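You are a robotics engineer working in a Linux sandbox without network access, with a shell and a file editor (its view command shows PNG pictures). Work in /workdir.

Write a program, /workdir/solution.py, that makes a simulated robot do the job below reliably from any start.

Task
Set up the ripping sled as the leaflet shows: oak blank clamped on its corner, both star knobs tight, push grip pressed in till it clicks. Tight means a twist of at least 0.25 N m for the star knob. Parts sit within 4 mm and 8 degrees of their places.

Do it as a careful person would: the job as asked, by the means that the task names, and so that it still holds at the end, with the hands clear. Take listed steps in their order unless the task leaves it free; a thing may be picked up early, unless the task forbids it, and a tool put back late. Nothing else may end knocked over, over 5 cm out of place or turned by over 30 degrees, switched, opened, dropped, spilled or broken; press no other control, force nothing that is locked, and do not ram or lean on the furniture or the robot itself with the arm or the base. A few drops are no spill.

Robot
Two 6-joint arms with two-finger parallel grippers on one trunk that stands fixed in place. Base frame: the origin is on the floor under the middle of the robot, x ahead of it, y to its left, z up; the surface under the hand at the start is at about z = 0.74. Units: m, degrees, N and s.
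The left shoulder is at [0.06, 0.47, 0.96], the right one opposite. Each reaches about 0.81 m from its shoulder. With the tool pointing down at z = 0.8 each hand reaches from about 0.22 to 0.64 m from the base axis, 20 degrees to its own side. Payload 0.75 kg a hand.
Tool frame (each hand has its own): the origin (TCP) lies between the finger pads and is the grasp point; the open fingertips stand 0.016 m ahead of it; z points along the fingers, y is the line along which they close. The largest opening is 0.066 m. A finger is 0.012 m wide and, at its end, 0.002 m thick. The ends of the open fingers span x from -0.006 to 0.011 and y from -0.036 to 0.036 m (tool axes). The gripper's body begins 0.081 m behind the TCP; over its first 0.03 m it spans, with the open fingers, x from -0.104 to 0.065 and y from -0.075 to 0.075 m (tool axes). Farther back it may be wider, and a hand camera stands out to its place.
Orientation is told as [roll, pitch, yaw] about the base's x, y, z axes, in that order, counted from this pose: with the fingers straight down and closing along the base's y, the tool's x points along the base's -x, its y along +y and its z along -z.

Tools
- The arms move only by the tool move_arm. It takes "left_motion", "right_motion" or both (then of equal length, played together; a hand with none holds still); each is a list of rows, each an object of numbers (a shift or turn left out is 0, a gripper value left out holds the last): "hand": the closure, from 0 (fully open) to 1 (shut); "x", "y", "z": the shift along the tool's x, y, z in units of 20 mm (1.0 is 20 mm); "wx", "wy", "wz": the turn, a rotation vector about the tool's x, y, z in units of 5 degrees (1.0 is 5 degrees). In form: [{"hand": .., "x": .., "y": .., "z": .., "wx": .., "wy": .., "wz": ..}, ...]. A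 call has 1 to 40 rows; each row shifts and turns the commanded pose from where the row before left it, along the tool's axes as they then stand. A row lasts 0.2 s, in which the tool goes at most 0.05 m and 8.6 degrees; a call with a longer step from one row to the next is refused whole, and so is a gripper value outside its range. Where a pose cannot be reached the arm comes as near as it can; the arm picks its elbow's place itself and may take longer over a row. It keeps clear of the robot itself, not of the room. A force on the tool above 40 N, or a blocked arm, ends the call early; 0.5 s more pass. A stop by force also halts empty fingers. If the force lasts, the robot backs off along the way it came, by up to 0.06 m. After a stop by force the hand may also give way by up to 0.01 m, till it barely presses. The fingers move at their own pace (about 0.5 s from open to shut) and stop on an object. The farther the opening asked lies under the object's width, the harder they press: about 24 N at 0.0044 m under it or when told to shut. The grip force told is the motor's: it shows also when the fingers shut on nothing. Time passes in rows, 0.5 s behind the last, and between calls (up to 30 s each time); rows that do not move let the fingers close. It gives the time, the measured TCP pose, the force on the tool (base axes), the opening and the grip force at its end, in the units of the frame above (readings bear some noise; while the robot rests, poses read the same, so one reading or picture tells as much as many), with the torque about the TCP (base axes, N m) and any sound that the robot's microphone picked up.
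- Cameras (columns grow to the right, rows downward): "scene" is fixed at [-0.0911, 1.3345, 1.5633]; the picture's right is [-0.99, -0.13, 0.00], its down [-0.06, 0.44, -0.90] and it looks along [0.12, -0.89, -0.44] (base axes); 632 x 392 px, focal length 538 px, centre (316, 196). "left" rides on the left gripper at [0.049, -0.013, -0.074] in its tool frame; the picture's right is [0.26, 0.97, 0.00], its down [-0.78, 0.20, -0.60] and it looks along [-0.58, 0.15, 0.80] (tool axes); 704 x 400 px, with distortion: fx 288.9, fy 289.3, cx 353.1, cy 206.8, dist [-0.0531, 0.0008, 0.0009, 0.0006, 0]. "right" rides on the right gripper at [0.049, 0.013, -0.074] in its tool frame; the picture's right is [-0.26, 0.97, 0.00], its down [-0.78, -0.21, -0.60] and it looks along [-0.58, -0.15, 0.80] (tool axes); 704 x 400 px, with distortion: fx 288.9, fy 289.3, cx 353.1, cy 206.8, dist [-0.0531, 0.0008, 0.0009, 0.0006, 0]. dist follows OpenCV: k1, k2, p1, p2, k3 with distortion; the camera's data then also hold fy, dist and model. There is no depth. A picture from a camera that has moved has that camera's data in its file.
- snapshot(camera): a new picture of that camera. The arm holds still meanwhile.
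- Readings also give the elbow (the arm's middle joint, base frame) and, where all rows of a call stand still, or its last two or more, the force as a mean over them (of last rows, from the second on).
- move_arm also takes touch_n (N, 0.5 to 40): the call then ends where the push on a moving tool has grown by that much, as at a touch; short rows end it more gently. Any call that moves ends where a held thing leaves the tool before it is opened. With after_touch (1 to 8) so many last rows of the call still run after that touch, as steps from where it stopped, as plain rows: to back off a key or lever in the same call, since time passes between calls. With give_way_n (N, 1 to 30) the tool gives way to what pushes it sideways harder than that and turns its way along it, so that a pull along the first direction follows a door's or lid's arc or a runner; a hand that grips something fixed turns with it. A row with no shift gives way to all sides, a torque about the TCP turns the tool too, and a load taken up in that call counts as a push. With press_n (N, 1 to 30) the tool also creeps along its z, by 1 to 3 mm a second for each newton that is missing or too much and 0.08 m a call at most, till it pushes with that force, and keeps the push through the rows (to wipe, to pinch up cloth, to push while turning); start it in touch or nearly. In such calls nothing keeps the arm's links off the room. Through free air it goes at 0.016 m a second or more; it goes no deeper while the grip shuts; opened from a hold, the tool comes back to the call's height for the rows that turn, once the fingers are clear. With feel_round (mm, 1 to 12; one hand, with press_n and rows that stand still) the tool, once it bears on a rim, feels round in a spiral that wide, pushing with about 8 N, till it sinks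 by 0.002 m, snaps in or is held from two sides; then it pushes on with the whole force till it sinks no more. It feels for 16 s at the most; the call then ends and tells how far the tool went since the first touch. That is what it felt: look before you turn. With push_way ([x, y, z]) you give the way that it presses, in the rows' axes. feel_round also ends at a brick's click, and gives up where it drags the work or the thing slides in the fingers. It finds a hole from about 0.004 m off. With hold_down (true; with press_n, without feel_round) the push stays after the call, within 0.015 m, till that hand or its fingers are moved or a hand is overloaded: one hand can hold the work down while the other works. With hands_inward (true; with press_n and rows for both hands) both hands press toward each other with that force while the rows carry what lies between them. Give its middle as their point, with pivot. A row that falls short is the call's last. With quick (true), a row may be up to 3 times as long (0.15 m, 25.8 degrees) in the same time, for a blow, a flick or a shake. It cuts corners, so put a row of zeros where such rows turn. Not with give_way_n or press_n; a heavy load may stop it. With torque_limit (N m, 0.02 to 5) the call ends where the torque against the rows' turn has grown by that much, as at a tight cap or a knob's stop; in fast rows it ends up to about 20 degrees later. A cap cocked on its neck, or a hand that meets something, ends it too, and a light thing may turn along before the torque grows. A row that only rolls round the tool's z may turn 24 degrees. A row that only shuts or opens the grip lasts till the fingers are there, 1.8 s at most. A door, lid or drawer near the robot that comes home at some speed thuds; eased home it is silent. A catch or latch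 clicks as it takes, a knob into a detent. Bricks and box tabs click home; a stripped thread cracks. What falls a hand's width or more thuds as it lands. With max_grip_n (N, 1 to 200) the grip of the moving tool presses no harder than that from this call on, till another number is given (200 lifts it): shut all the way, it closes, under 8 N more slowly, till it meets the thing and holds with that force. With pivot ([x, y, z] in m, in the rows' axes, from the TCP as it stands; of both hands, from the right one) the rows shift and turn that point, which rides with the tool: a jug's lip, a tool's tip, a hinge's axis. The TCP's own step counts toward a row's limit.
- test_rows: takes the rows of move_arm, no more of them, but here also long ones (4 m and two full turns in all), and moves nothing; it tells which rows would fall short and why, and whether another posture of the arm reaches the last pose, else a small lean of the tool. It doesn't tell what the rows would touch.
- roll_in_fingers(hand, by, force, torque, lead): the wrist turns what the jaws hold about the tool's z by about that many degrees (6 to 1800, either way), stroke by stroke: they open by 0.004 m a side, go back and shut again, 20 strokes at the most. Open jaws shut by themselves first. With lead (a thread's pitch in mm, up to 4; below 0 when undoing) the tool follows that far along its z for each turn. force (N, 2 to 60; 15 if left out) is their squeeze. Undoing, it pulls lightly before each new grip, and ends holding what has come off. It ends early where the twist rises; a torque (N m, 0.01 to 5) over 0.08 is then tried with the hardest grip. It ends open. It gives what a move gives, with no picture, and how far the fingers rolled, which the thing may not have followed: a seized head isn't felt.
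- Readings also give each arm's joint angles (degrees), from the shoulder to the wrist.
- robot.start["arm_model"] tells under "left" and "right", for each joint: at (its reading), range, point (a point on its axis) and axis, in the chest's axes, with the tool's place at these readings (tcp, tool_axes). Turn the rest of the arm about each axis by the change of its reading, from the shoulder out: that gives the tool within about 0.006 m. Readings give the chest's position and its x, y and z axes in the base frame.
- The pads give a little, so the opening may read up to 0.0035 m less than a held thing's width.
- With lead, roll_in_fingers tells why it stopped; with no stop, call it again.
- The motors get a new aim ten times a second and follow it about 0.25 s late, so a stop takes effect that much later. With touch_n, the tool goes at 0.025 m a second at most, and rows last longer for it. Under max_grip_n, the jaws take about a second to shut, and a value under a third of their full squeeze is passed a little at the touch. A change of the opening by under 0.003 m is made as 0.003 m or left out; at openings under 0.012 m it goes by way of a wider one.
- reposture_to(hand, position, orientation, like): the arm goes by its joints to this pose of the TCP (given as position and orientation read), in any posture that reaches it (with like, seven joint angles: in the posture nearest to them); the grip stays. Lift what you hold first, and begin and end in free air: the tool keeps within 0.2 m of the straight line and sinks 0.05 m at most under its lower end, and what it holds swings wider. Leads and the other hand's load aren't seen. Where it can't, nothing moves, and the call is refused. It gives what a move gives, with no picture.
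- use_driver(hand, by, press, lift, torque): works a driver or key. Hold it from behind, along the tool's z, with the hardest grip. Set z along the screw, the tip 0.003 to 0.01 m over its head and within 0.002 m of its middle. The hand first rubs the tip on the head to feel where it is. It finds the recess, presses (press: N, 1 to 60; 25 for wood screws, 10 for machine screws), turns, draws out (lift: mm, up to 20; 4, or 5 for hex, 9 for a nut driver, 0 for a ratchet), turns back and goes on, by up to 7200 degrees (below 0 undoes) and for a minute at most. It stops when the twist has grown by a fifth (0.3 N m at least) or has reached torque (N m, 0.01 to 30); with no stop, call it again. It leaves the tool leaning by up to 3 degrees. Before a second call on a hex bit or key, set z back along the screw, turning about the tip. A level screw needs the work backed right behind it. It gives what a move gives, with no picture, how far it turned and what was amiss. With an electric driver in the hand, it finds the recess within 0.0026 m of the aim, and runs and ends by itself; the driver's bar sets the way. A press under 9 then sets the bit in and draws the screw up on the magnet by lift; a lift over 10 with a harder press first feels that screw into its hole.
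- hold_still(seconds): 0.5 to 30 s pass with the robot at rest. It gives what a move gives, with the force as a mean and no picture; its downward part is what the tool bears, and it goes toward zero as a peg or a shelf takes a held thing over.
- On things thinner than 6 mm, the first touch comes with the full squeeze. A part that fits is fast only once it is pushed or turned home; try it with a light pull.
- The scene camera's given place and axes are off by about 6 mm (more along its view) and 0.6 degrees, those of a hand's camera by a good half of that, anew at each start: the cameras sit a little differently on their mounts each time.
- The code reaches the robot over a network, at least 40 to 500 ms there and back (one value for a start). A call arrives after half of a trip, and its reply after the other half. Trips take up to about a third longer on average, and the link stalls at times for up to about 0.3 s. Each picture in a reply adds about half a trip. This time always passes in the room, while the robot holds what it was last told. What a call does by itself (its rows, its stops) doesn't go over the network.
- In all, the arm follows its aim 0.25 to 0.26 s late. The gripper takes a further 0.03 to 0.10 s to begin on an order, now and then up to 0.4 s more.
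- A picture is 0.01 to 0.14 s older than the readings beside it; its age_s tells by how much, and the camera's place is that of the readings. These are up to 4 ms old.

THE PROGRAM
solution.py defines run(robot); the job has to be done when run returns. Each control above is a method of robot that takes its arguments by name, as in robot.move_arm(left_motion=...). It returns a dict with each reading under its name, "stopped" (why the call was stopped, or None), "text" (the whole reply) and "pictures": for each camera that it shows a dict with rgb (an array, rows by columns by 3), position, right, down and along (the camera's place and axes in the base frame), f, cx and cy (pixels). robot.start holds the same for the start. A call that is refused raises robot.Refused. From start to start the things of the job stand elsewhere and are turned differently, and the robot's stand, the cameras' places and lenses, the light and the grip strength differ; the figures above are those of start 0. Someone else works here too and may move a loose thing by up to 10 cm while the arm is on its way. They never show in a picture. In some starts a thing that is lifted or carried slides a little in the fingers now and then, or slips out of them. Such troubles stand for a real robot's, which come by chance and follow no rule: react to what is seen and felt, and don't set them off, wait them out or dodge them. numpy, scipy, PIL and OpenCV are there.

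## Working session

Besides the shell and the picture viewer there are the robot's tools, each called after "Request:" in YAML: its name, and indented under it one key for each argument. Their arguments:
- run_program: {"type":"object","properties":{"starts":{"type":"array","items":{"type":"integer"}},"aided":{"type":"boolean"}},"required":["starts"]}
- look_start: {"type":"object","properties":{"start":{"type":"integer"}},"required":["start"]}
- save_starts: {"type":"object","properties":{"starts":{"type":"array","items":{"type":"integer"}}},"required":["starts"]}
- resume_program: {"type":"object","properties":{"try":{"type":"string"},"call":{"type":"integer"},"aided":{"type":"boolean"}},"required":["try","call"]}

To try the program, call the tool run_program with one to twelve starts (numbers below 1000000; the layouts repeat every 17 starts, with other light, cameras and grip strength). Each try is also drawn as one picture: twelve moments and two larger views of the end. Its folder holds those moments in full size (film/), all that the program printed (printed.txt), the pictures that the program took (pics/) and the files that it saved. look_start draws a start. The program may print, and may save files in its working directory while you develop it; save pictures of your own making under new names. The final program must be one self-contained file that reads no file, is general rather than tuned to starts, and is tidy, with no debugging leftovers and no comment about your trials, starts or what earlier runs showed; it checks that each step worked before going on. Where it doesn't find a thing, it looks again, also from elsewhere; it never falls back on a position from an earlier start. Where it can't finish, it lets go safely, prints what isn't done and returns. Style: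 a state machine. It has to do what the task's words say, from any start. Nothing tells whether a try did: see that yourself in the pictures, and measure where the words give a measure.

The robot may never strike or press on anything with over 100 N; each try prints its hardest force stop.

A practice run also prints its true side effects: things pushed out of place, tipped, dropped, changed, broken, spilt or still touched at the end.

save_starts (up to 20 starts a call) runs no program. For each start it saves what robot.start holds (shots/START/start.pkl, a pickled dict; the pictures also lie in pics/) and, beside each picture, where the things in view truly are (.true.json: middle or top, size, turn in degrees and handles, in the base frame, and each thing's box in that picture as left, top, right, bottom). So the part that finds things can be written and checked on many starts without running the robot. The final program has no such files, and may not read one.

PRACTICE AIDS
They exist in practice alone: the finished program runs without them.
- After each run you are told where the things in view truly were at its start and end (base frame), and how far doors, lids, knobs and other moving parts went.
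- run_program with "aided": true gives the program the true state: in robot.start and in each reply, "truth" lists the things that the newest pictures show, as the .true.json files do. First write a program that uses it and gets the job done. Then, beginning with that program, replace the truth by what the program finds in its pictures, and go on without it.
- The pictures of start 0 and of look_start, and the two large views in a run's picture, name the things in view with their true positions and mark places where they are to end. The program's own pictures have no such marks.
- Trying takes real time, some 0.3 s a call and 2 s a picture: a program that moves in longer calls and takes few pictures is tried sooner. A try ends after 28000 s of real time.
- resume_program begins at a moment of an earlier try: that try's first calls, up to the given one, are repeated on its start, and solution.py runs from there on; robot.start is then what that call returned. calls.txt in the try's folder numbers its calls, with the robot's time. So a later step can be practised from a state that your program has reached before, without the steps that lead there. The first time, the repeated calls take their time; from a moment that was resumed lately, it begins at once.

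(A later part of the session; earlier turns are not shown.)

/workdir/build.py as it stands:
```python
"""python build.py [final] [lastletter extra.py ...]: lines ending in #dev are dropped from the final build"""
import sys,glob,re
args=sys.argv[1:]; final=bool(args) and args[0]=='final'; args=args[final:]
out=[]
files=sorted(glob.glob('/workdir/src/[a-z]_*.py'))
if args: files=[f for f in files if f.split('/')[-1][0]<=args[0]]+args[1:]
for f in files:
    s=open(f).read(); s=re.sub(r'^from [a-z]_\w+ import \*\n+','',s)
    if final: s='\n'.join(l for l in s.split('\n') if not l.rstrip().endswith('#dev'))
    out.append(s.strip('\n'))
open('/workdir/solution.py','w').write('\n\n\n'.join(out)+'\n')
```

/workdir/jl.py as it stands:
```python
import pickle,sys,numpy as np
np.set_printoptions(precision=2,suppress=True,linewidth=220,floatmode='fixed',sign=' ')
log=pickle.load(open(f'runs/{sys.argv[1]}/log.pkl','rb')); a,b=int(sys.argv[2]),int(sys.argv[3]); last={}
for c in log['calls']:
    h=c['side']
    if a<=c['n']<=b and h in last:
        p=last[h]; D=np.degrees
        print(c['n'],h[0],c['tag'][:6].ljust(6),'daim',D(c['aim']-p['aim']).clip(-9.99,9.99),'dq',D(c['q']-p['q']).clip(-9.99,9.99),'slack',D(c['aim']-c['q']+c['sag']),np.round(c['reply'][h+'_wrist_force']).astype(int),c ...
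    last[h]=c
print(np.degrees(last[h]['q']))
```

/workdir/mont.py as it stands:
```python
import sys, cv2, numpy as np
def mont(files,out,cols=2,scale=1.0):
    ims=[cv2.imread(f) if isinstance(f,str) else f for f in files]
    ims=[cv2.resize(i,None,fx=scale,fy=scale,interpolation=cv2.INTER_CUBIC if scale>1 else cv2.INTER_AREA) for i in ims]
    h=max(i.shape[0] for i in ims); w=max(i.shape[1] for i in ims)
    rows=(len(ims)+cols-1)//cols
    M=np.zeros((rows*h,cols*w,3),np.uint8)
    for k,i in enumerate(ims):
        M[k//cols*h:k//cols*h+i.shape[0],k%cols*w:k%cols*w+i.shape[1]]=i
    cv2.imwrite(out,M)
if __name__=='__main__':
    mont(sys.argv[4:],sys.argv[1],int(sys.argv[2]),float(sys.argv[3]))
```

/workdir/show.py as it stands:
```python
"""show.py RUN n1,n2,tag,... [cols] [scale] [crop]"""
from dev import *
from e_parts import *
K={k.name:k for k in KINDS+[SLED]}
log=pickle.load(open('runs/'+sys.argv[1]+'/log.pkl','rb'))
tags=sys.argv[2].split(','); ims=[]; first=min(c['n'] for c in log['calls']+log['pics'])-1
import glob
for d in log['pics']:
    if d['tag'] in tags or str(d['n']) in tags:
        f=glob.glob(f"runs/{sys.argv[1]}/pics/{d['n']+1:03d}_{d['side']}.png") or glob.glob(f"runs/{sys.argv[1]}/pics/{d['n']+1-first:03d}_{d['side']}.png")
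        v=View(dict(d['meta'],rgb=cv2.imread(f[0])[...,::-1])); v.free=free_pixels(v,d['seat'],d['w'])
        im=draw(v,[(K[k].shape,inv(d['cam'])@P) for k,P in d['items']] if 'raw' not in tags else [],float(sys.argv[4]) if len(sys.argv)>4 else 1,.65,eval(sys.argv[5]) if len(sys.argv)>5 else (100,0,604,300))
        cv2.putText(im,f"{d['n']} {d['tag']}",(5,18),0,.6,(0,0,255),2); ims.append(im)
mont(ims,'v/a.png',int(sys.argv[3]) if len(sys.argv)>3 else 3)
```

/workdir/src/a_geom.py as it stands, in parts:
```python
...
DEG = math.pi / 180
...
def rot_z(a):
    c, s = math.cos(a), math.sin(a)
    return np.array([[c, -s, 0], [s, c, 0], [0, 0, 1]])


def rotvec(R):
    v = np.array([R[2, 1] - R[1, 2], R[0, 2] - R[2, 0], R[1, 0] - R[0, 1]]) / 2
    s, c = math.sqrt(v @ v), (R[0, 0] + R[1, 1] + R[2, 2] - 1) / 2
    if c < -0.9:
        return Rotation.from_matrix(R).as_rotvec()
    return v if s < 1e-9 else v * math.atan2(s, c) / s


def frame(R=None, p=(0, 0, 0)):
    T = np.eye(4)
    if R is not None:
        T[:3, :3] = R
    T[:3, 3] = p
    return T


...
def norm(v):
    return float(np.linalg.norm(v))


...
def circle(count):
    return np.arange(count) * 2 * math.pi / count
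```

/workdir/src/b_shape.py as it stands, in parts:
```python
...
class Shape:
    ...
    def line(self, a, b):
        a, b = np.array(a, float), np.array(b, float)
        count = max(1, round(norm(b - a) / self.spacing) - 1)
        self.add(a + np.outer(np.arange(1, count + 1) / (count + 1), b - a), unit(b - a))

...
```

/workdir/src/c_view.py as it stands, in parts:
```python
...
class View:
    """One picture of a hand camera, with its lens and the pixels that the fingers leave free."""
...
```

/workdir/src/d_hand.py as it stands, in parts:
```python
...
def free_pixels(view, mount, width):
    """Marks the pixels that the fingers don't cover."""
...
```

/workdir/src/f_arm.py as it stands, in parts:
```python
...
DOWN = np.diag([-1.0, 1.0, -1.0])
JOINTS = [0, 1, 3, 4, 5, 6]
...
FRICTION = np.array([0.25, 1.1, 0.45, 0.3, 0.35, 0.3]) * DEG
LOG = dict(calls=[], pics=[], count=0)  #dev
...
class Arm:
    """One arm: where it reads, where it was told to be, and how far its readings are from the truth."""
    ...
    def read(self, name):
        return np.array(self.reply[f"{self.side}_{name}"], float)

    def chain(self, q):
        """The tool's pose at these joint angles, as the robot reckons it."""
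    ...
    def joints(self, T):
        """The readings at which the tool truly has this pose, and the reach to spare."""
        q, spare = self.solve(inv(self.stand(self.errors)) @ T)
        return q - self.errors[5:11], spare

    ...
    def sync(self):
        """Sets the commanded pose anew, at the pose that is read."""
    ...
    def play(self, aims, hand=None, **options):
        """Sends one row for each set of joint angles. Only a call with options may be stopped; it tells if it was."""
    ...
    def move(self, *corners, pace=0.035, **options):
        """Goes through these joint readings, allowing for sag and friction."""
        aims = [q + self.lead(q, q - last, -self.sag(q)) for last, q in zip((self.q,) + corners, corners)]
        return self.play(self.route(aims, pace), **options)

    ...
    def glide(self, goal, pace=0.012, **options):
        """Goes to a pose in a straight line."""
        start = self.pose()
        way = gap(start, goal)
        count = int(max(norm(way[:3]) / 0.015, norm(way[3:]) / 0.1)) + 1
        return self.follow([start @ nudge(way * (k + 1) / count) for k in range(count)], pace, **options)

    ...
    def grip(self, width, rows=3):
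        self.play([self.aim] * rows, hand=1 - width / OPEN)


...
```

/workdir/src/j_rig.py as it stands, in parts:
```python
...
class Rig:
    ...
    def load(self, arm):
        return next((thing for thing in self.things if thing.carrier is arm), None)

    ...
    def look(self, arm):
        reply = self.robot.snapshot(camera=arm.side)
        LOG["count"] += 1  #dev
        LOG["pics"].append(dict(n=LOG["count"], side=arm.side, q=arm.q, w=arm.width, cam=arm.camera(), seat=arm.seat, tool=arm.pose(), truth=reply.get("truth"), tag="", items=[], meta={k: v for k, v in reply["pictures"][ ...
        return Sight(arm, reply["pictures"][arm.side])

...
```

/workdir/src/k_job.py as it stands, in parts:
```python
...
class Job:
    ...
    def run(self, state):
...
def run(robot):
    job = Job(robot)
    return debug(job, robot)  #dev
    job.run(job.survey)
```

```bash
cd /workdir && ./py jl.py 014_start16 152 170 | cut -c1-200; cat > t5.py <<'E'
import pickle,numpy as np,cv2
for n in (7,16):
  log=pickle.load(open(f'runs/014_start{n}/log.pkl','rb'))
  im=np.full((6*150,1400,3),255,np.uint8)
  for j in range(6):
    cv2.line(im,(0,j*150+75),(1400,j*150+75),(200,200,200))
    for d in(-1,1): cv2.line(im,(0,j*150+75+d*35),(1400,j*150+75+d*35),(230,230,230))
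    for c in log['calls']:
        s=np.degrees(c['aim']-c['q']+c['sag'])[j]
        col=(0,200,0) if c['tag']=='sync' else (0,0,255) if c['side']=='left' else (255,0,0)
        if c['tag']=='press': continue
        cv2.circle(im,(int(c['n']*3),int(j*150+75-np.clip(s,-2,2)*35)),2 if c['tag']!='move' else 4,col,-1)
  cv2.imwrite(f'v/s{n}.png',im)
E
./py t5.py
```

```text
152 l follow daim [-0.00  1.26  0.68 -0.01 -1.11  0.02] dq [ 0.01  0.67  0.39 -0.06 -1.27  0.02] slack [-0.04  1.12  0.18  0.17 -0.15 -0.25] [ 0  0  6] 
153 l press  daim [ 0.00  0.00  0.00  0.00  0.00  0.00] dq [-0.03 -0.03  0.09  0.09 -0.12 -0.07] slack [-0.01  1.15  0.09  0.09 -0.03 -0.18] [ 0  1  8] 
154 l sync   daim [ 0.01 -1.15 -0.09 -0.09  0.03  0.18] dq [ 0.03 -0.03 -0.01 -0.17  0.17  0.11] slack [-0.03  0.03  0.01  0.17 -0.17 -0.11] [-1  0  0] 
155 l grip   daim [ 0.00  0.00  0.00  0.00  0.00  0.00] dq [ 0.00  0.06 -0.14  0.15  0.23 -0.07] slack [-0.03 -0.03  0.15  0.02 -0.40 -0.04] [-2  0  0] 
156 l follow daim [ 0.01 -4.22 -1.51 -0.27  4.91  0.08] dq [ 0.01 -3.19 -1.17 -0.22  4.77  0.08] slack [-0.03 -1.07 -0.19 -0.03 -0.27 -0.04] [ 1 -1 -2] 
157 l move   daim [-0.70 -1.20 -5.61  0.06  7.39 -0.80] dq [-0.46 -1.56 -4.91 -0.07  6.90 -0.35] slack [-0.28 -0.72 -0.89  0.10  0.21 -0.49] [ 0 -1 -1] 
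159 l move   daim [-9.99  9.99 -9.99  9.99  9.99 -9.99] dq [-9.99  9.99 -9.99  9.99  9.99 -9.99] slack [-0.10  0.87 -0.68  0.48  0.11 -0.00] [ 1  0  1] 
161 l move   daim [ 4.81 -5.04  9.99  2.56 -9.23 -1.32] dq [ 4.76 -4.52  9.99  2.69 -9.16 -1.16] slack [-0.05  0.37  0.01  0.35  0.05 -0.16] [-1  0  1] 
162 l follow daim [-0.09  3.17 -0.73  0.48 -2.32 -2.15] dq [ 0.00  3.21 -0.37  0.39 -1.89 -2.08] slack [-0.15  0.32 -0.35  0.43 -0.38 -0.23] [-3  0  2] 
164 l follow daim [-0.34  2.30 -0.77  0.56 -0.81 -1.17] dq [-0.15  2.28 -0.74  0.44 -0.87 -1.05] slack [-0.34  0.33 -0.38  0.55 -0.32 -0.35] [-4  0  2] 
165 l settle daim [-0.23 -0.07 -0.50  0.34  0.53 -0.11] dq [-0.18  0.01 -0.48  0.34  0.31 -0.03] slack [-0.38  0.25 -0.41  0.56 -0.09 -0.42] [-4  0  2] 
166 l grip   daim [ 0.00  0.00  0.00  0.00  0.00  0.00] dq [-0.16  0.03 -0.24  0.26  0.07 -0.37] slack [-0.23  0.22 -0.17  0.30 -0.17 -0.05] [-3  0  1] 
167 l follow daim [ 0.01 -6.37  1.55 -0.56  3.50  3.24] dq [ 0.00 -5.20  1.62 -0.24  3.16  2.74] slack [-0.23 -0.95 -0.24 -0.02  0.18  0.45] [ 5 -1 -2] 
168 l move   daim [ 9.99  9.90 -9.99  5.05 -9.99  9.99] dq [ 9.99  7.93 -9.99  4.87 -9.99  9.99] slack [-0.05  1.48 -0.27  0.16  0.16  0.25] [-5  3  6] 
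170 l follow daim [-0.02  3.19 -1.96  0.82 -0.67 -1.44] dq [ 0.46  3.87 -2.09  1.02 -0.83 -1.54] slack [-0.53  0.80 -0.13 -0.04  0.31  0.36] [-1 -1  3] 
[  2.92 -17.37 113.07   3.31  84.24  20.32]
```

View /workdir/v/s16.png

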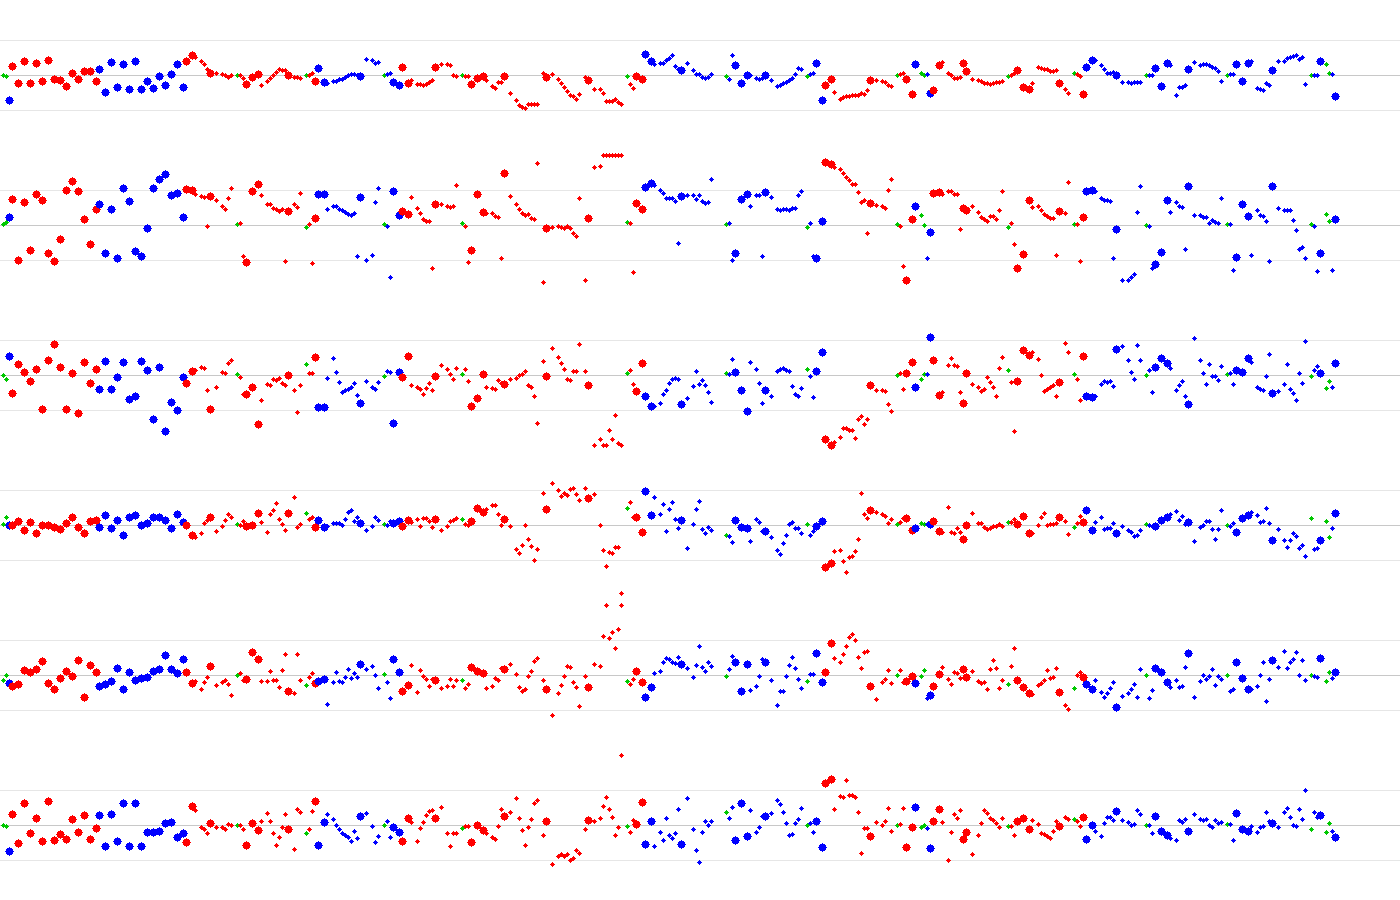

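```bash
cd /workdir && cat > jl.py <<'E'
from dev import *
from f_arm import *
np.set_printoptions(precision=2,suppress=True,linewidth=220,floatmode='fixed',sign=' ')
class R:
    def __init__(s,n): s.start=pickle.load(open(f'shots/{n%17}/start.pkl','rb'))
def calls(run):
    log=pickle.load(open(f'runs/{run}/log.pkl','rb')); r=R(int(run.split('start')[1])); arms={h:Arm(r,h) for h in('left','right')}
    for c in log['calls']:
        h=c['side']; a=arms[h]; T=a.chain(c['q']); J=np.array([np.r_[(a.chain(c['q']+1e-5*d)-T)[:3,3],rotvec(a.chain(c['q']+1e-5*d)[:3,:3]@T[:3,:3].T)] for d in np.eye(6)])/1e-5
        c['J']=J; c['tau']=-J@np.r_[c['reply'].get(h+'_mean force',c['reply'][h+'_wrist_force']),c['reply'][h+'_ft_torque']]; c['slack']=np.degrees(c['aim']-c['q']+c['sag']); c['ja']=np.array(c['reply'][h+'_joint angles'])[JOINTS]
    return log['calls']
if __name__=='__main__':
  a,b=int(sys.argv[2]),int(sys.argv[3]); last={}
  for c in calls(sys.argv[1]):
    h=c['side']
    if a<=c['n']<=b and h in last:
        p=last[h]; D=np.degrees
        print(c['n'],h[0],c['tag'][:4],'da',D(c['aim']-p['aim']).clip(-9.99,9.99),'dq',D(c['q']-p['q']).clip(-9.99,9.99),'s',c['slack'],'t',c['tau'],c['reply'].get('heard',''))
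    last[h]=c
    if c['n']==b: print(c['ja'])
E
./py jl.py 014_start16 274 290;  ./py jl.py 014_start16 62 72
```

```text
274 r move da [-9.99 -9.99  9.99  9.99  9.99 -9.99] dq [-9.99 -9.99  9.99  9.99  9.99 -9.99] s [-0.72  0.11  0.66  0.11 -0.21 -0.65] t [-0.05  0.14  0.92 -0.07  0.49 -0.02] 
275 l move da [ 9.99  9.99 -9.99  9.99 -9.99 -9.99] dq [ 9.99  9.99 -9.99  9.99 -9.99 -9.99] s [-0.31  1.79 -1.86 -1.22  0.08  1.19] t [-0.63  1.29  0.05 -0.03 -0.34 -0.01] 
277 l move da [ 4.37  9.99 -9.99 -9.99  6.08  9.99] dq [ 4.18  9.99 -9.99 -9.99  5.29  9.99] s [-0.12  1.73 -2.27 -1.10  0.91  1.31] t [-0.44  0.24 -0.63 -0.01 -0.45  0.02] 
278 l foll da [-0.40  3.46 -0.86 -0.23 -2.85  0.22] dq [-0.03  3.56 -1.21 -0.58 -2.40  1.09] s [-0.49  1.64 -1.92 -0.75  0.46  0.44] t [-0.35  0.06 -0.80 -0.05 -0.56 -0.04] 
280 l foll da [-0.26  2.07 -0.92 -0.24 -1.32  0.08] dq [-0.06  2.14 -1.06 -0.26 -1.21 -0.29] s [-0.69  1.57 -1.77 -0.73  0.36  0.80] t [-0.27  0.50 -0.42  0.02 -0.33  0.03] 
281 l sett da [-0.12 -0.07  0.26 -0.24 -0.26  0.35] dq [-0.18  0.03  0.01  0.08 -0.49  0.36] s [-0.64  1.47 -1.53 -1.05  0.60  0.80] t [-0.39  0.06 -0.52 -0.02 -0.38 -0.00] 
282 l sett da [-0.02 -0.09 -0.01  0.19  0.21 -0.08] dq [-0.05  0.02 -0.02  0.49  0.01 -0.57] s [-0.60  1.37 -1.52 -1.36  0.80  1.28] t [-0.28  0.47  0.05 -0.02 -0.10 -0.00] 
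283 l sett da [-0.01 -0.09 -0.04  0.49  0.25 -0.51] dq [-0.01  0.00  0.02  0.05 -0.02 -0.05] s [-0.60  1.28 -1.57 -0.92  1.07  0.83] t [ 0.32  0.58  0.69 -0.01  0.33 -0.02] 
284 l sett da [-0.00 -0.09  0.01  0.06  0.06 -0.05] dq [-0.01  0.01  0.01  0.05 -0.03 -0.06] s [-0.59  1.17 -1.58 -0.91  1.16  0.83] t [-0.86  0.11  0.28 -0.06  0.13 -0.00] 
285 l sett da [ 0.01 -0.10 -0.01  0.06  0.01 -0.06] dq [-0.01 -0.08  0.22 -0.08  0.18 -0.01] s [-0.58  1.15 -1.81 -0.77  0.99  0.79] t [-0.38  0.38 -0.14 -0.02 -0.11  0.00] 
286 l sett da [ 0.02 -0.19  0.49 -0.03 -0.48  0.02] dq [ 0.02  0.03 -0.04 -0.39  0.00  0.45] s [-0.58  0.92 -1.28 -0.41  0.51  0.36] t [-0.10  0.83  0.93 -0.03  0.42 -0.02] 
287 l sett da [ 0.02 -0.21 -0.03 -0.02 -0.44 -0.05] dq [-0.02  0.07 -0.12 -1.32 -0.13  1.13] s [-0.54  0.64 -1.19  0.90  0.20 -0.82] t [-0.41 -0.33 -0.02 -0.02  0.07  0.02] 
288 l grip da [ 0.00  0.00  0.00  0.00  0.00  0.00] dq [ 0.01 -0.06  0.22  0.60 -0.45 -0.72] s [-0.55  0.70 -1.41  0.29  0.65 -0.10] t [ 0.13  0.47  0.61 -0.02  0.33 -0.02] 
289 l foll da [ 0.10 -6.65  3.04 -0.33  3.81  0.27] dq [ 0.01 -5.70  2.90 -0.23  3.80  0.28] s [-0.45 -0.26 -1.28  0.19  0.66 -0.11] t [-0.24 -1.26 -0.05 -0.00  0.21  0.03] 
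290 l move da [-9.99 -4.16  9.99  9.99  9.99 -9.99] dq [-9.99 -5.47  9.99  9.99  9.99 -9.99] s [-0.17  0.63 -0.31  0.40 -0.33 -0.32] t [-0.95 -0.30 -1.14  0.22 -1.08  0.00] 
[  21.50   56.10   58.00   60.00   69.00 -101.00]
62 l move da [ 9.99  9.99  9.99 -0.44 -9.99 -5.58] dq [ 9.99  9.99  9.99 -0.31 -9.99 -5.20] s [ 0.40  1.02 -0.23 -0.02  0.09 -0.50] t [ 0.12  0.28  0.21 -0.04 -0.03 -0.06] 
64 l move da [ 0.58  5.70  3.40  0.34 -9.02  0.97] dq [ 0.42  5.75  3.07  0.62 -8.71 -0.07] s [ 0.55  0.98  0.09 -0.30 -0.23  0.54] t [ 0.07  0.57  0.63  0.08  0.17  0.02] 
65 l foll da [ 0.30  2.92  0.26 -0.48 -3.21  0.31] dq [ 0.36  3.01  0.24 -0.41 -3.25  0.44] s [ 0.49  0.89  0.12 -0.37 -0.20  0.41] t [-0.15  0.17  0.18 -0.06  0.05  0.01] 
67 l foll da [-0.09  2.81  0.18 -0.13 -3.12 -0.50] dq [ 0.01  2.90  0.06 -0.25 -2.89 -0.02] s [ 0.39  0.80  0.23 -0.25 -0.43 -0.07] t [-0.14  0.46  0.01 -0.05 -0.15 -0.00] 
68 l grip da [ 0.00  0.00  0.00  0.00  0.00  0.00] dq [ 0.09  0.01  0.05 -0.30 -0.21  0.05] s [ 0.30  0.79  0.18  0.06 -0.21 -0.12] t [ 0.08  0.80  0.56  0.01  0.08  0.02] 
69 l foll da [ 0.00 -9.26 -1.48  0.20  9.03 -0.20] dq [ 0.15 -8.42 -0.85  0.12  8.88 -0.07] s [ 0.15 -0.05 -0.45  0.13 -0.07 -0.25] t [ 0.03 -0.67 -0.55 -0.00 -0.06  0.00] 
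70 l move da [ 9.99  9.99 -9.99  0.47  9.99  9.99] dq [ 9.99  9.99 -9.99  0.40  9.99  9.99] s [ 0.05  0.81 -0.99  0.21  0.23  0.05] t [ 0.39 -0.85 -1.66  0.16 -1.06  0.06] 
72 l foll da [-0.06  1.68 -0.13 -0.78 -2.47 -0.16] dq [-0.04  1.79 -0.78 -0.39 -1.92 -0.04] s [ 0.03  0.70 -0.35 -0.18 -0.31 -0.07] t [ 0.34 -0.12 -0.64  0.14 -0.54  0.02] 
[ 42.50  51.30  59.60   0.90  68.90  46.10]
```

```bash
cd /workdir && cat > t5.py <<'E'
from jl import *
P=[];
for run in('014_start7','014_start16'):
    C=calls(run)
    for h in('left','right'):
        c=[x for x in C if x['side']==h]; X=[];Y=[]
        for a,b in zip(c,c[1:]):
            if 'press' in (a['tag'],b['tag']) or b['tag']=='sync' or np.abs(a['q']-b['q']).max()>.15 or b['n']-a['n']>2: continue
            X.append(b['slack']-a['slack']); Y.append(b['tau']-a['tau'])
        X,Y=np.array(X),np.array(Y); k=(X*Y).sum(0)/(X*X).sum(0); print(run,h,len(X),'Nm/deg',k,'resid',(Y-X*k).std(0),'sdX',X.std(0)); P.append((X,Y))
im=np.full((500,1500,3),255,np.uint8)
for j in range(6):
    ox,oy=j%3*500+250,j//3*250+125; cv2.line(im,(ox-240,oy),(ox+240,oy),(200,200,200)); cv2.line(im,(ox,oy-120),(ox,oy+120),(200,200,200))
    for (X,Y),col in zip(P,((0,0,255),(255,0,0),(0,160,0),(0,0,0))):
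        for x,y in zip(X[:,j],Y[:,j]): cv2.circle(im,(int(ox+np.clip(x,-2.4,2.4)*100),int(oy-np.clip(y*[40,20,25,200,60,400][j],-120,120))),2,col,-1)
cv2.imwrite('v/a.png',im)
E
./py t5.py
```

```text
014_start7 left 96 Nm/deg [ 0.56  1.55  0.70  0.32  0.64  0.09] resid [ 0.50  1.15  1.05  0.18  0.62  0.07] sdX [ 0.15  0.58  0.43  0.24  0.36  0.25]
014_start7 right 151 Nm/deg [ 0.78  0.87  0.97  0.06  0.62  0.03] resid [ 0.58  1.26  1.03  0.16  0.68  0.05] sdX [ 0.12  0.55  0.48  0.37  0.39  0.47]
014_start16 left 127 Nm/deg [ 0.59  0.79  0.31  0.10  0.35  0.03] resid [ 0.51  1.05  0.86  0.17  0.59  0.05] sdX [ 0.12  0.60  0.70  0.32  0.48  0.49]
014_start16 right 100 Nm/deg [ 0.51  0.69  0.83  0.09  0.78  0.03] resid [ 0.44  0.97  0.91  0.14  0.62  0.05] sdX [ 0.18  0.60  0.42  0.31  0.38  0.35]
```

View /workdir/v/a.png

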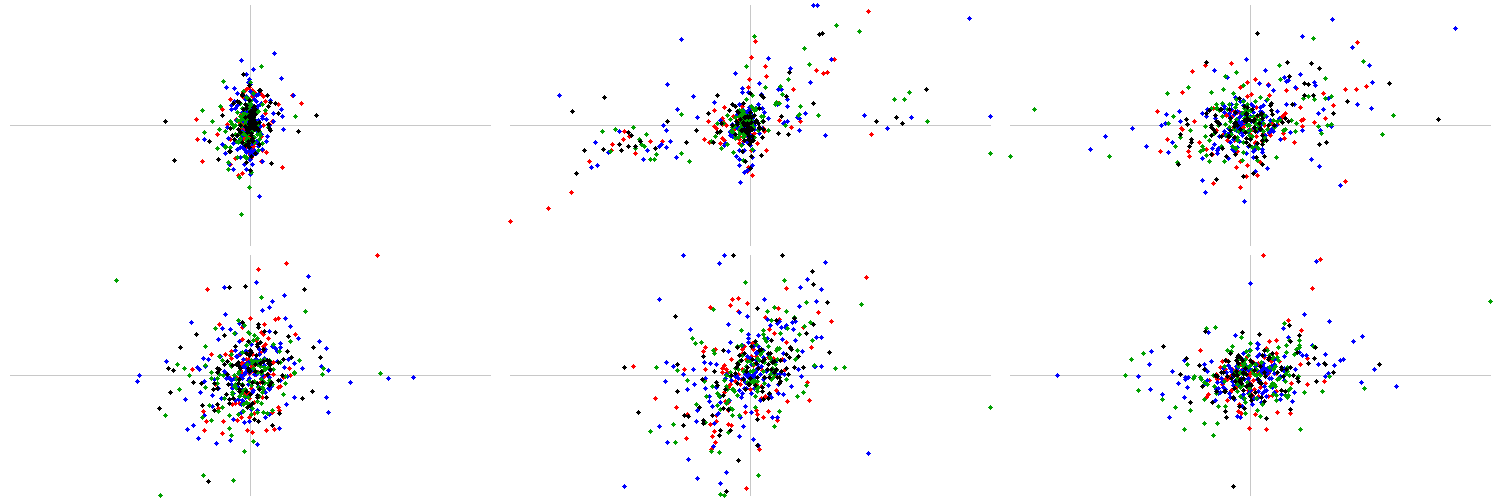

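```bash
cd /workdir && ./py show.py 014_start16 169,171,185,213,306,216 3 1.1 "(100,0,604,340)"; grep "^\[\(169\|171\|183\|185\|197\|199\|213\)\]" runs/014_start16/log.txt | cut -c1-140
```

```text
[169]    behold end stop 0.86 73 [ 0.2  0.2 -1.5 -0.2 -0.1 -0.3] [0.71, 0.6, 0.71, 0.64]
[169]    sled 0.67 118 [ 0.7 -0.1  0.3  0.1  0.  -0. ]
[171]    behold end stop 0.72 102 [ 0.3  0.2 -0.  -0.5 -4.1 -0.5] [0.56, 0.63, 0.51, 0.54]
[171]    sled 0.73 65 [ 0.4 -0.6  0.1 -0.  -0.1  0. ]
[183]    behold end stop 0.75 69 [-0.2 -0.  -0.9  0.3 -0.2 -1.1] [0.62, 0.62, 0.65, 0.55]
[183]    sled 0.68 87 [ 2.9 -1.4  0.1 -0.   0.  -0. ]
[185]    behold end stop 0.74 71 [ 0.3 -0.  -0.2 -0.   0.  -0.3] [0.61, 0.61, 0.53, 0.52]
[185]    sled 0.68 69 [ 2.7 -1.4 -0.2 -0.   0.   0.4]
[197]    behold end stop 0.78 106 [-0.6  0.1  0.5 -0.7 -0.6 -0.6] [0.68, 0.68, 0.68, 0.58]
[197]    sled 0.71 79 [ 4.1 -2.4  0.4 -0.1  0.1  0.2]
[199]    behold end stop 0.73 102 [-0.3  0.   0.3 -0.1 -0.1 -0.1] [0.64, 0.64, 0.52, 0.62]
[199]    sled 0.68 59 [ 1.2 -0.2 -0.1 -0.   0.1  0. ]
[213]    sled 0.70 121 [ 4.3 -2.5  0.2  0.1  0.1  1.3]
[213]    SEATED? end stop 0.85 183 [ 4.4 -2.5 14.1  1.4  0.3  1.6]
[213] BAD end stop
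[213] CHOOSE end stop t 391
[213] PLAN push grip [ 598.2 -294.7  754.7] right tilt 39 > 54 pad [ 0.  0. 29.] cost 6.47 to [544.6  20.4 747.8]
[213] FETCH push grip t 391Traceback (most recent call last):
  File "/workdir/show.py", line 11, in <module>
    v=View(dict(d['meta'],rgb=cv2.imread(f[0])[...,::-1])); v.free=free_pixels(v,d['seat'],d['w'])
                                         ~^^^
IndexError: list index out of range
```

View /workdir/v/a.png

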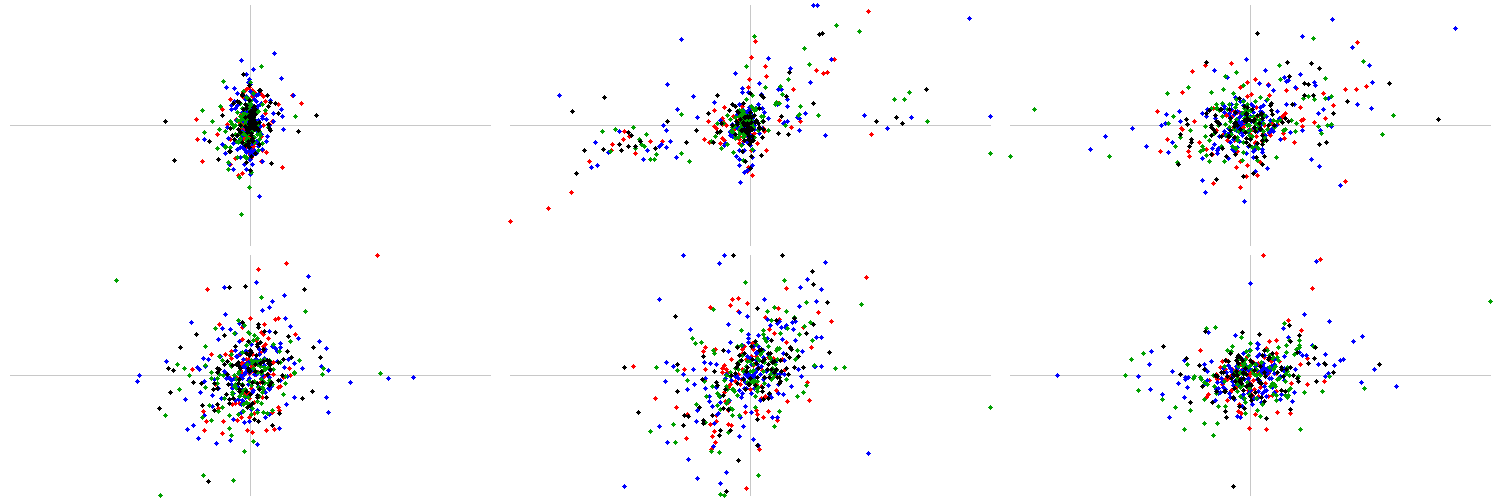

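```bash
cd /workdir && ls runs/014_start16/pics | grep png | tr '\n' ' ' | cut -c1-900; du -sh runs/014_start16; df -h /workdir | tail -1
```

```text
000_left.png 000_right.png 000_scene.png 006_left.png 008_left.png 011_left.png 014_left.png 016_left.png 019_left.png 022_left.png 024_left.png 026_left.png 029_left.png 031_left.png 034_left.png 036_left.png 038_left.png 042_right.png 045_right.png 047_right.png 050_right.png 052_right.png 055_right.png 058_right.png 060_right.png 062_right.png 065_right.png 067_right.png 070_right.png 072_right.png 074_right.png 078_left.png 081_left.png 087_left.png 090_left.png 101_left.png 103_left.png 107_left.png 117_left.png 129_right.png 132_right.png 144_right.png 146_right.png 156_right.png 160_left.png 163_left.png 172_left.png 174_left.png 185_left.png 187_left.png 191_left.png 197_left.png 199_left.png 213_left.png 215_left.png 228_left.png 230_left.png 245_left.png 248_right.png 251_right.png 261_right.png 263_right.png 280_right.png 283_right.png 286_right.png 291_right.png 293_right.png
48M	runs/014_start16
/dev/vda        252G  3.1G   79G   4% /
```

```bash
cd /workdir && python - <<'E'
s=open('show.py').read()
a=s.index("        f=glob"); b=s.index("        im=draw")
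s=s[:a]+'''        if 'jpg' in d: bgr=cv2.imdecode(d['jpg'],1)
        else:
            import json
            f=min(glob.glob(f"runs/{sys.argv[1]}/pics/*_{d['side']}.json"),key=lambda f:norm(np.array(json.load(open(f))['position'])-d['meta']['position'])); bgr=cv2.imread(f[:-4]+'png')
        v=View(dict(d['meta'],rgb=bgr[...,::-1])); v.free=free_pixels(v,d['seat'],d['w'])
'''+s[b:]
open('show.py','w').write(s)
s=open('src/j_rig.py').read()
s=s.replace('''tag="", items=[], meta''','''tag="", items=[], jpg=cv2.imencode(".jpg", np.asarray(reply["pictures"][arm.side]["rgb"])[..., ::-1], [cv2.IMWRITE_JPEG_QUALITY, 96, cv2.IMWRITE_JPEG_SAMPLING_FACTOR, cv2.IMWRITE_JPEG_SAMPLING_FACTOR_444])[1], meta''')
open('src/j_rig.py','w').write(s)
E
./py show.py 014_start16 169,171,185,213,216,219 3 1.1 "(100,0,604,340)"
```

```text
(no output)
```

View /workdir/v/a.png

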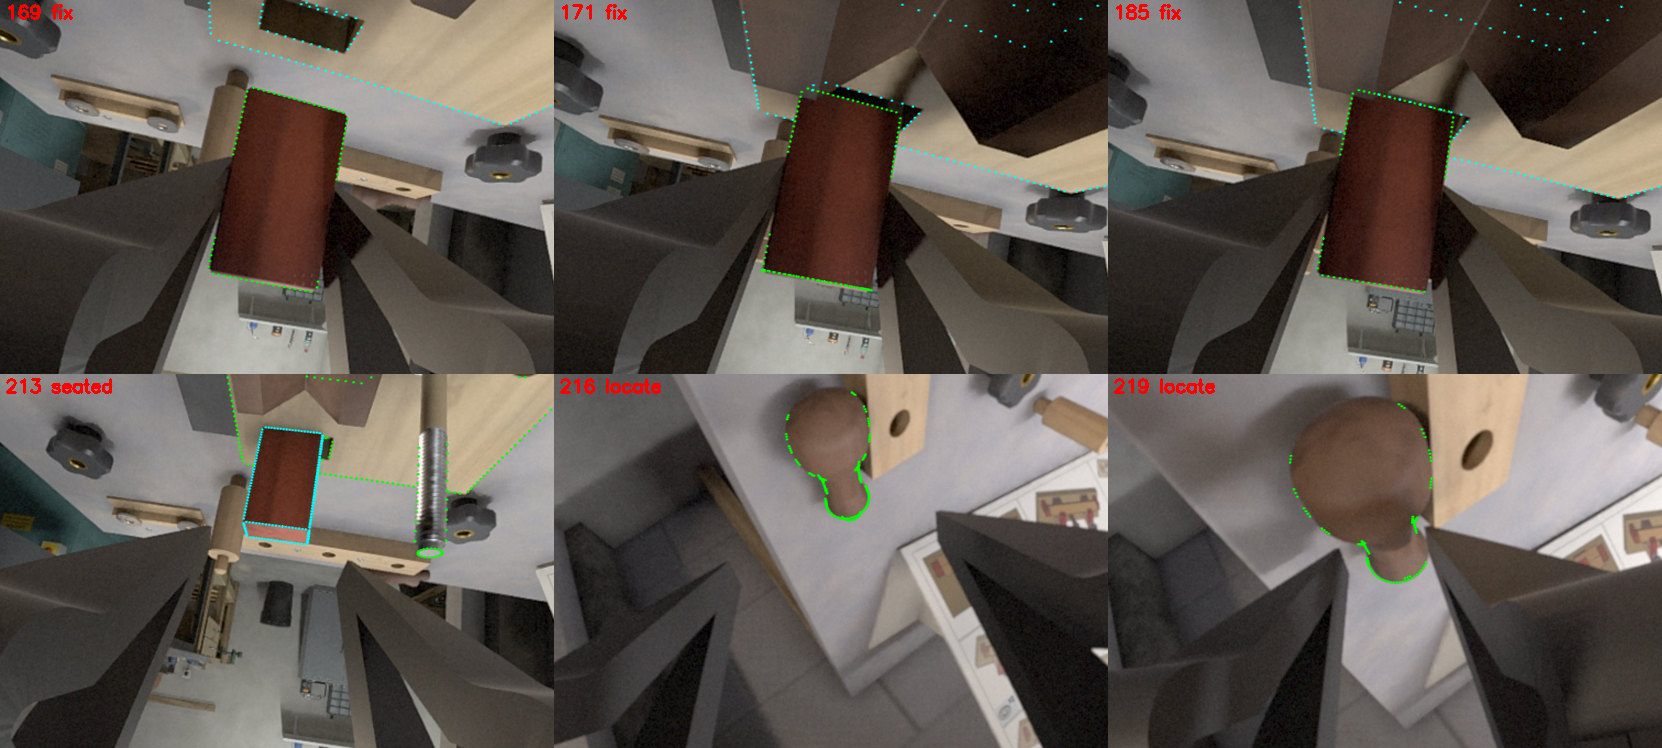

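```bash
cd /workdir && cat > x4.py <<'E'
import pickle
def run(robot):
    a=Arm(robot,'left'); a.sync(); marks={}
    T=frame(rot_z(-.4)@DOWN,(.50,.28,.90)); a.move(a.joints(T)[0]); a.grip(0); marks['ramp']=LOG['count']
    for s,n in((1,16),(-1,26),(1,26)):
        for i in range(n):
            d=s*np.array([.06,.14,.08,.08,.08,.08])*DEG; a.play([a.aim+d/2,a.aim+d])
    marks['still']=LOG['count']
    for i in range(4): a.play([a.aim]*2)
    marks['dither']=LOG['count']
    for s,n in((-1,14),(1,14)):
        for i in range(n):
            d=s*np.array([.06,.14,.08,.08,.08,.08])*DEG; w=np.array([.25,1.1,.45,.3,.35,.3])*DEG; b=a.aim+d
            a.play([b+w*1.6,b+w*1.6,b-w*1.3,b-w*1.3,b+w,b+w,b-w*.7,b-w*.7,b+w*.4,b])
    marks['down']=LOG['count']
    a.glide(frame(T[:3,:3],(.50,.28,.775))); a.glide(frame(T[:3,:3],(.50,.28,.74)),.004,touch_n=6); a.sync()
    base=a.aim.copy(); P=a.chain(a.q); J=np.array([(a.chain(a.q+1e-5*d)-P)[:3,3] for d in np.eye(6)])/1e-5
    K=np.array([43,265,227,10,37,10.]); marks['press']=LOG['count']
    for F in(4,8,12,16,20):
        t=J@[0,0,-F]; b=base+t/K+np.sign(t)*FRICTION*(np.abs(t)>.3); a.play([(a.aim+b)/2,b,b,b,b])
    marks['poke']=LOG['count']
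    for j,amp in((0,1.5),(2,.7),(3,2),(4,1.5),(5,2)):
        for s in(.5,1,-.5,-1,0):
            c=b+np.eye(6)[j]*amp*s*DEG; a.play([(a.aim+c)/2,c,c,c,c])
    a.play([(a.aim+base)/2,base]); a.glide(T)
    LOG['marks']=marks; pickle.dump(LOG,open('log.pkl','wb'))
E
python build.py f x4.py
```

```text
(no output)
```

Request:
run_program:
  starts: [0,17,34]
  aided: true

```text
start 0: the program ran to its end; ended at 223 s after 138 calls; force stops 0; side effects: none; picture: runs/015_start0/film.png
truly, at the start (base frame, m): vee block middle [0.354, 0.306, 0.755], turned 127.0 degrees; end stop middle [0.27, 0.108, 0.766], turned -84.0 degrees; heel post middle [0.305, -0.371, 0.777], turned 108.0 degrees; clamp bar middle [0.601, 0.106, 0.748], turned 57.0 degrees; washer middle [0.272, -0.31, 0.753], turned -90.0 degrees; vee block middle [0.407, 0.209, 0.755], turned 29.0 degrees; end stop middle [0.309, 0.393, 0.766], turned -140.0 degrees; heel post middle [0.547, -0.241, 0.777], turned -81.0 degrees; clamp bar middle [0.589, 0.21, 0.748], turned -169.0 degrees; washer middle [0.328, -0.31, 0.753], turned -90.0 degrees; short oak blank middle [0.328, -0.055, 0.755], turned -88.0 degrees; star knob middle [0.494, -0.236, 0.751], turned -93.0 degrees; star knob middle [0.608, -0.154, 0.751], turned 36.0 degrees; push grip middle [0.364, -0.303, 0.755], turned 150.0 degrees; ripping sled middle [0.442, -0.025, 0.79], turned -90.0 degrees; rubber ring middle [0.488, 0.382, 0.744], turned -90.0 degrees
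truly, at the end (base frame, m): vee block middle [0.354, 0.306, 0.755], turned 127.0 degrees; end stop middle [0.27, 0.108, 0.766], turned -84.0 degrees; heel post middle [0.305, -0.371, 0.777], turned 108.0 degrees; clamp bar middle [0.601, 0.106, 0.748], turned 57.0 degrees; washer middle [0.272, -0.31, 0.753], turned -90.0 degrees; vee block middle [0.407, 0.209, 0.755], turned 29.0 degrees; end stop middle [0.309, 0.393, 0.766], turned -140.0 degrees; heel post middle [0.547, -0.241, 0.777], turned -81.0 degrees; clamp bar middle [0.589, 0.21, 0.748], turned -169.0 degrees; washer middle [0.328, -0.31, 0.753], turned -90.0 degrees; short oak blank middle [0.328, -0.055, 0.755], turned -88.0 degrees; star knob middle [0.494, -0.236, 0.751], turned -93.0 degrees; star knob middle [0.608, -0.154, 0.751], turned 36.0 degrees; push grip middle [0.364, -0.303, 0.755], turned 150.0 degrees; rubber ring middle [0.488, 0.382, 0.744], turned -90.0 degrees; rubber ring middle [0.552, 0.382, 0.744], turned -90.0 degrees

start 17: the program ran to its end; ended at 242 s after 138 calls; force stops 0; side effects: none; picture: runs/015_start17/film.png
truly, at the start (base frame, m): vee block middle [0.355, 0.306, 0.755], turned 127.0 degrees; end stop middle [0.27, 0.108, 0.766], turned -84.0 degrees; heel post middle [0.305, -0.371, 0.777], turned 108.0 degrees; clamp bar middle [0.601, 0.106, 0.748], turned 57.0 degrees; vee block middle [0.407, 0.209, 0.755], turned 29.0 degrees; end stop middle [0.309, 0.393, 0.766], turned -140.0 degrees; heel post middle [0.547, -0.241, 0.777], turned -81.0 degrees; clamp bar middle [0.59, 0.21, 0.748], turned -169.0 degrees; washer middle [0.328, -0.31, 0.753], turned -90.0 degrees; short oak blank middle [0.328, -0.056, 0.755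], turned -88.0 degrees; star knob middle [0.494, -0.236, 0.751], turned -93.0 degrees; star knob middle [0.608, -0.155, 0.751], turned 36.0 degrees; push grip middle [0.364, -0.303, 0.755], turned 150.0 degrees; ripping sled middle [0.442, -0.025, 0.79], turned -90.0 degrees; rubber ring middle [0.488, 0.382, 0.744], turned -90.0 degrees; rubber ring middle [0.552, 0.382, 0.744], turned -90.0 degrees
truly, at the end (base frame, m): vee block middle [0.355, 0.306, 0.755], turned 127.0 degrees; end stop middle [0.27, 0.108, 0.766], turned -84.0 degrees; heel post middle [0.305, -0.371, 0.777], turned 108.0 degrees; clamp bar middle [0.601, 0.106, 0.748], turned 57.0 degrees; vee block middle [0.407, 0.209, 0.755], turned 29.0 degrees; end stop middle [0.309, 0.393, 0.766], turned -140.0 degrees; heel post middle [0.547, -0.241, 0.777], turned -81.0 degrees; clamp bar middle [0.59, 0.21, 0.748], turned -169.0 degrees; washer middle [0.328, -0.31, 0.753], turned -90.0 degrees; short oak blank middle [0.328, -0.056, 0.755], turned -88.0 degrees; star knob middle [0.494, -0.236, 0.751], turned -93.0 degrees; star knob middle [0.608, -0.155, 0.751], turned 36.0 degrees; push grip middle [0.364, -0.303, 0.755], turned 150.0 degrees; rubber ring middle [0.488, 0.382, 0.744], turned -90.0 degrees; rubber ring middle [0.552, 0.382, 0.744], turned -90.0 degrees; walnut socket knob middle [0.615, 0.382, 0.757], turned -79.0 degrees

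start 34: the program ran to its end; ended at 217 s after 138 calls; force stops 0; side effects: none; picture: runs/015_start34/film.png
truly, at the start (base frame, m): vee block middle [0.355, 0.306, 0.755], turned 127.0 degrees; end stop middle [0.27, 0.108, 0.766], turned -84.0 degrees; heel post middle [0.305, -0.371, 0.777], turned 108.0 degrees; clamp bar middle [0.601, 0.106, 0.748], turned 57.0 degrees; washer middle [0.272, -0.31, 0.753], turned -90.0 degrees; vee block middle [0.407, 0.209, 0.755], turned 29.0 degrees; end stop middle [0.309, 0.393, 0.766], turned -140.0 degrees; heel post middle [0.547, -0.241, 0.777], turned -81.0 degrees; clamp bar middle [0.59, 0.21, 0.748], turned -169.0 degrees; washer middle [0.328, -0.31, 0.753], turned -90.0 degrees; short oak blank middle [0.328, -0.056, 0.755], turned -88.0 degrees; star knob middle [0.494, -0.236, 0.751], turned -93.0 degrees; star knob middle [0.608, -0.155, 0.751], turned 36.0 degrees; push grip middle [0.364, -0.303, 0.755], turned 150.0 degrees; ripping sled middle [0.442, -0.025, 0.79], turned -90.0 degrees; rubber ring middle [0.488, 0.382, 0.744], turned -90.0 degrees
truly, at the end (base frame, m): vee block middle [0.355, 0.306, 0.755], turned 127.0 degrees; end stop middle [0.27, 0.108, 0.766], turned -84.0 degrees; heel post middle [0.305, -0.371, 0.777], turned 108.0 degrees; clamp bar middle [0.601, 0.106, 0.748], turned 57.0 degrees; washer middle [0.272, -0.31, 0.753], turned -90.0 degrees; vee block middle [0.407, 0.209, 0.755], turned 29.0 degrees; end stop middle [0.309, 0.393, 0.766], turned -140.0 degrees; heel post middle [0.547, -0.241, 0.777], turned -81.0 degrees; clamp bar middle [0.59, 0.21, 0.748], turned -169.0 degrees; washer middle [0.328, -0.31, 0.753], turned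 -90.0 degrees; short oak blank middle [0.328, -0.056, 0.755], turned -88.0 degrees; star knob middle [0.494, -0.236, 0.751], turned -93.0 degrees; star knob middle [0.608, -0.155, 0.751], turned 36.0 degrees; push grip middle [0.364, -0.303, 0.755], turned 150.0 degrees; rubber ring middle [0.488, 0.382, 0.744], turned -90.0 degrees; rubber ring middle [0.552, 0.382, 0.744], turned -90.0 degrees
```

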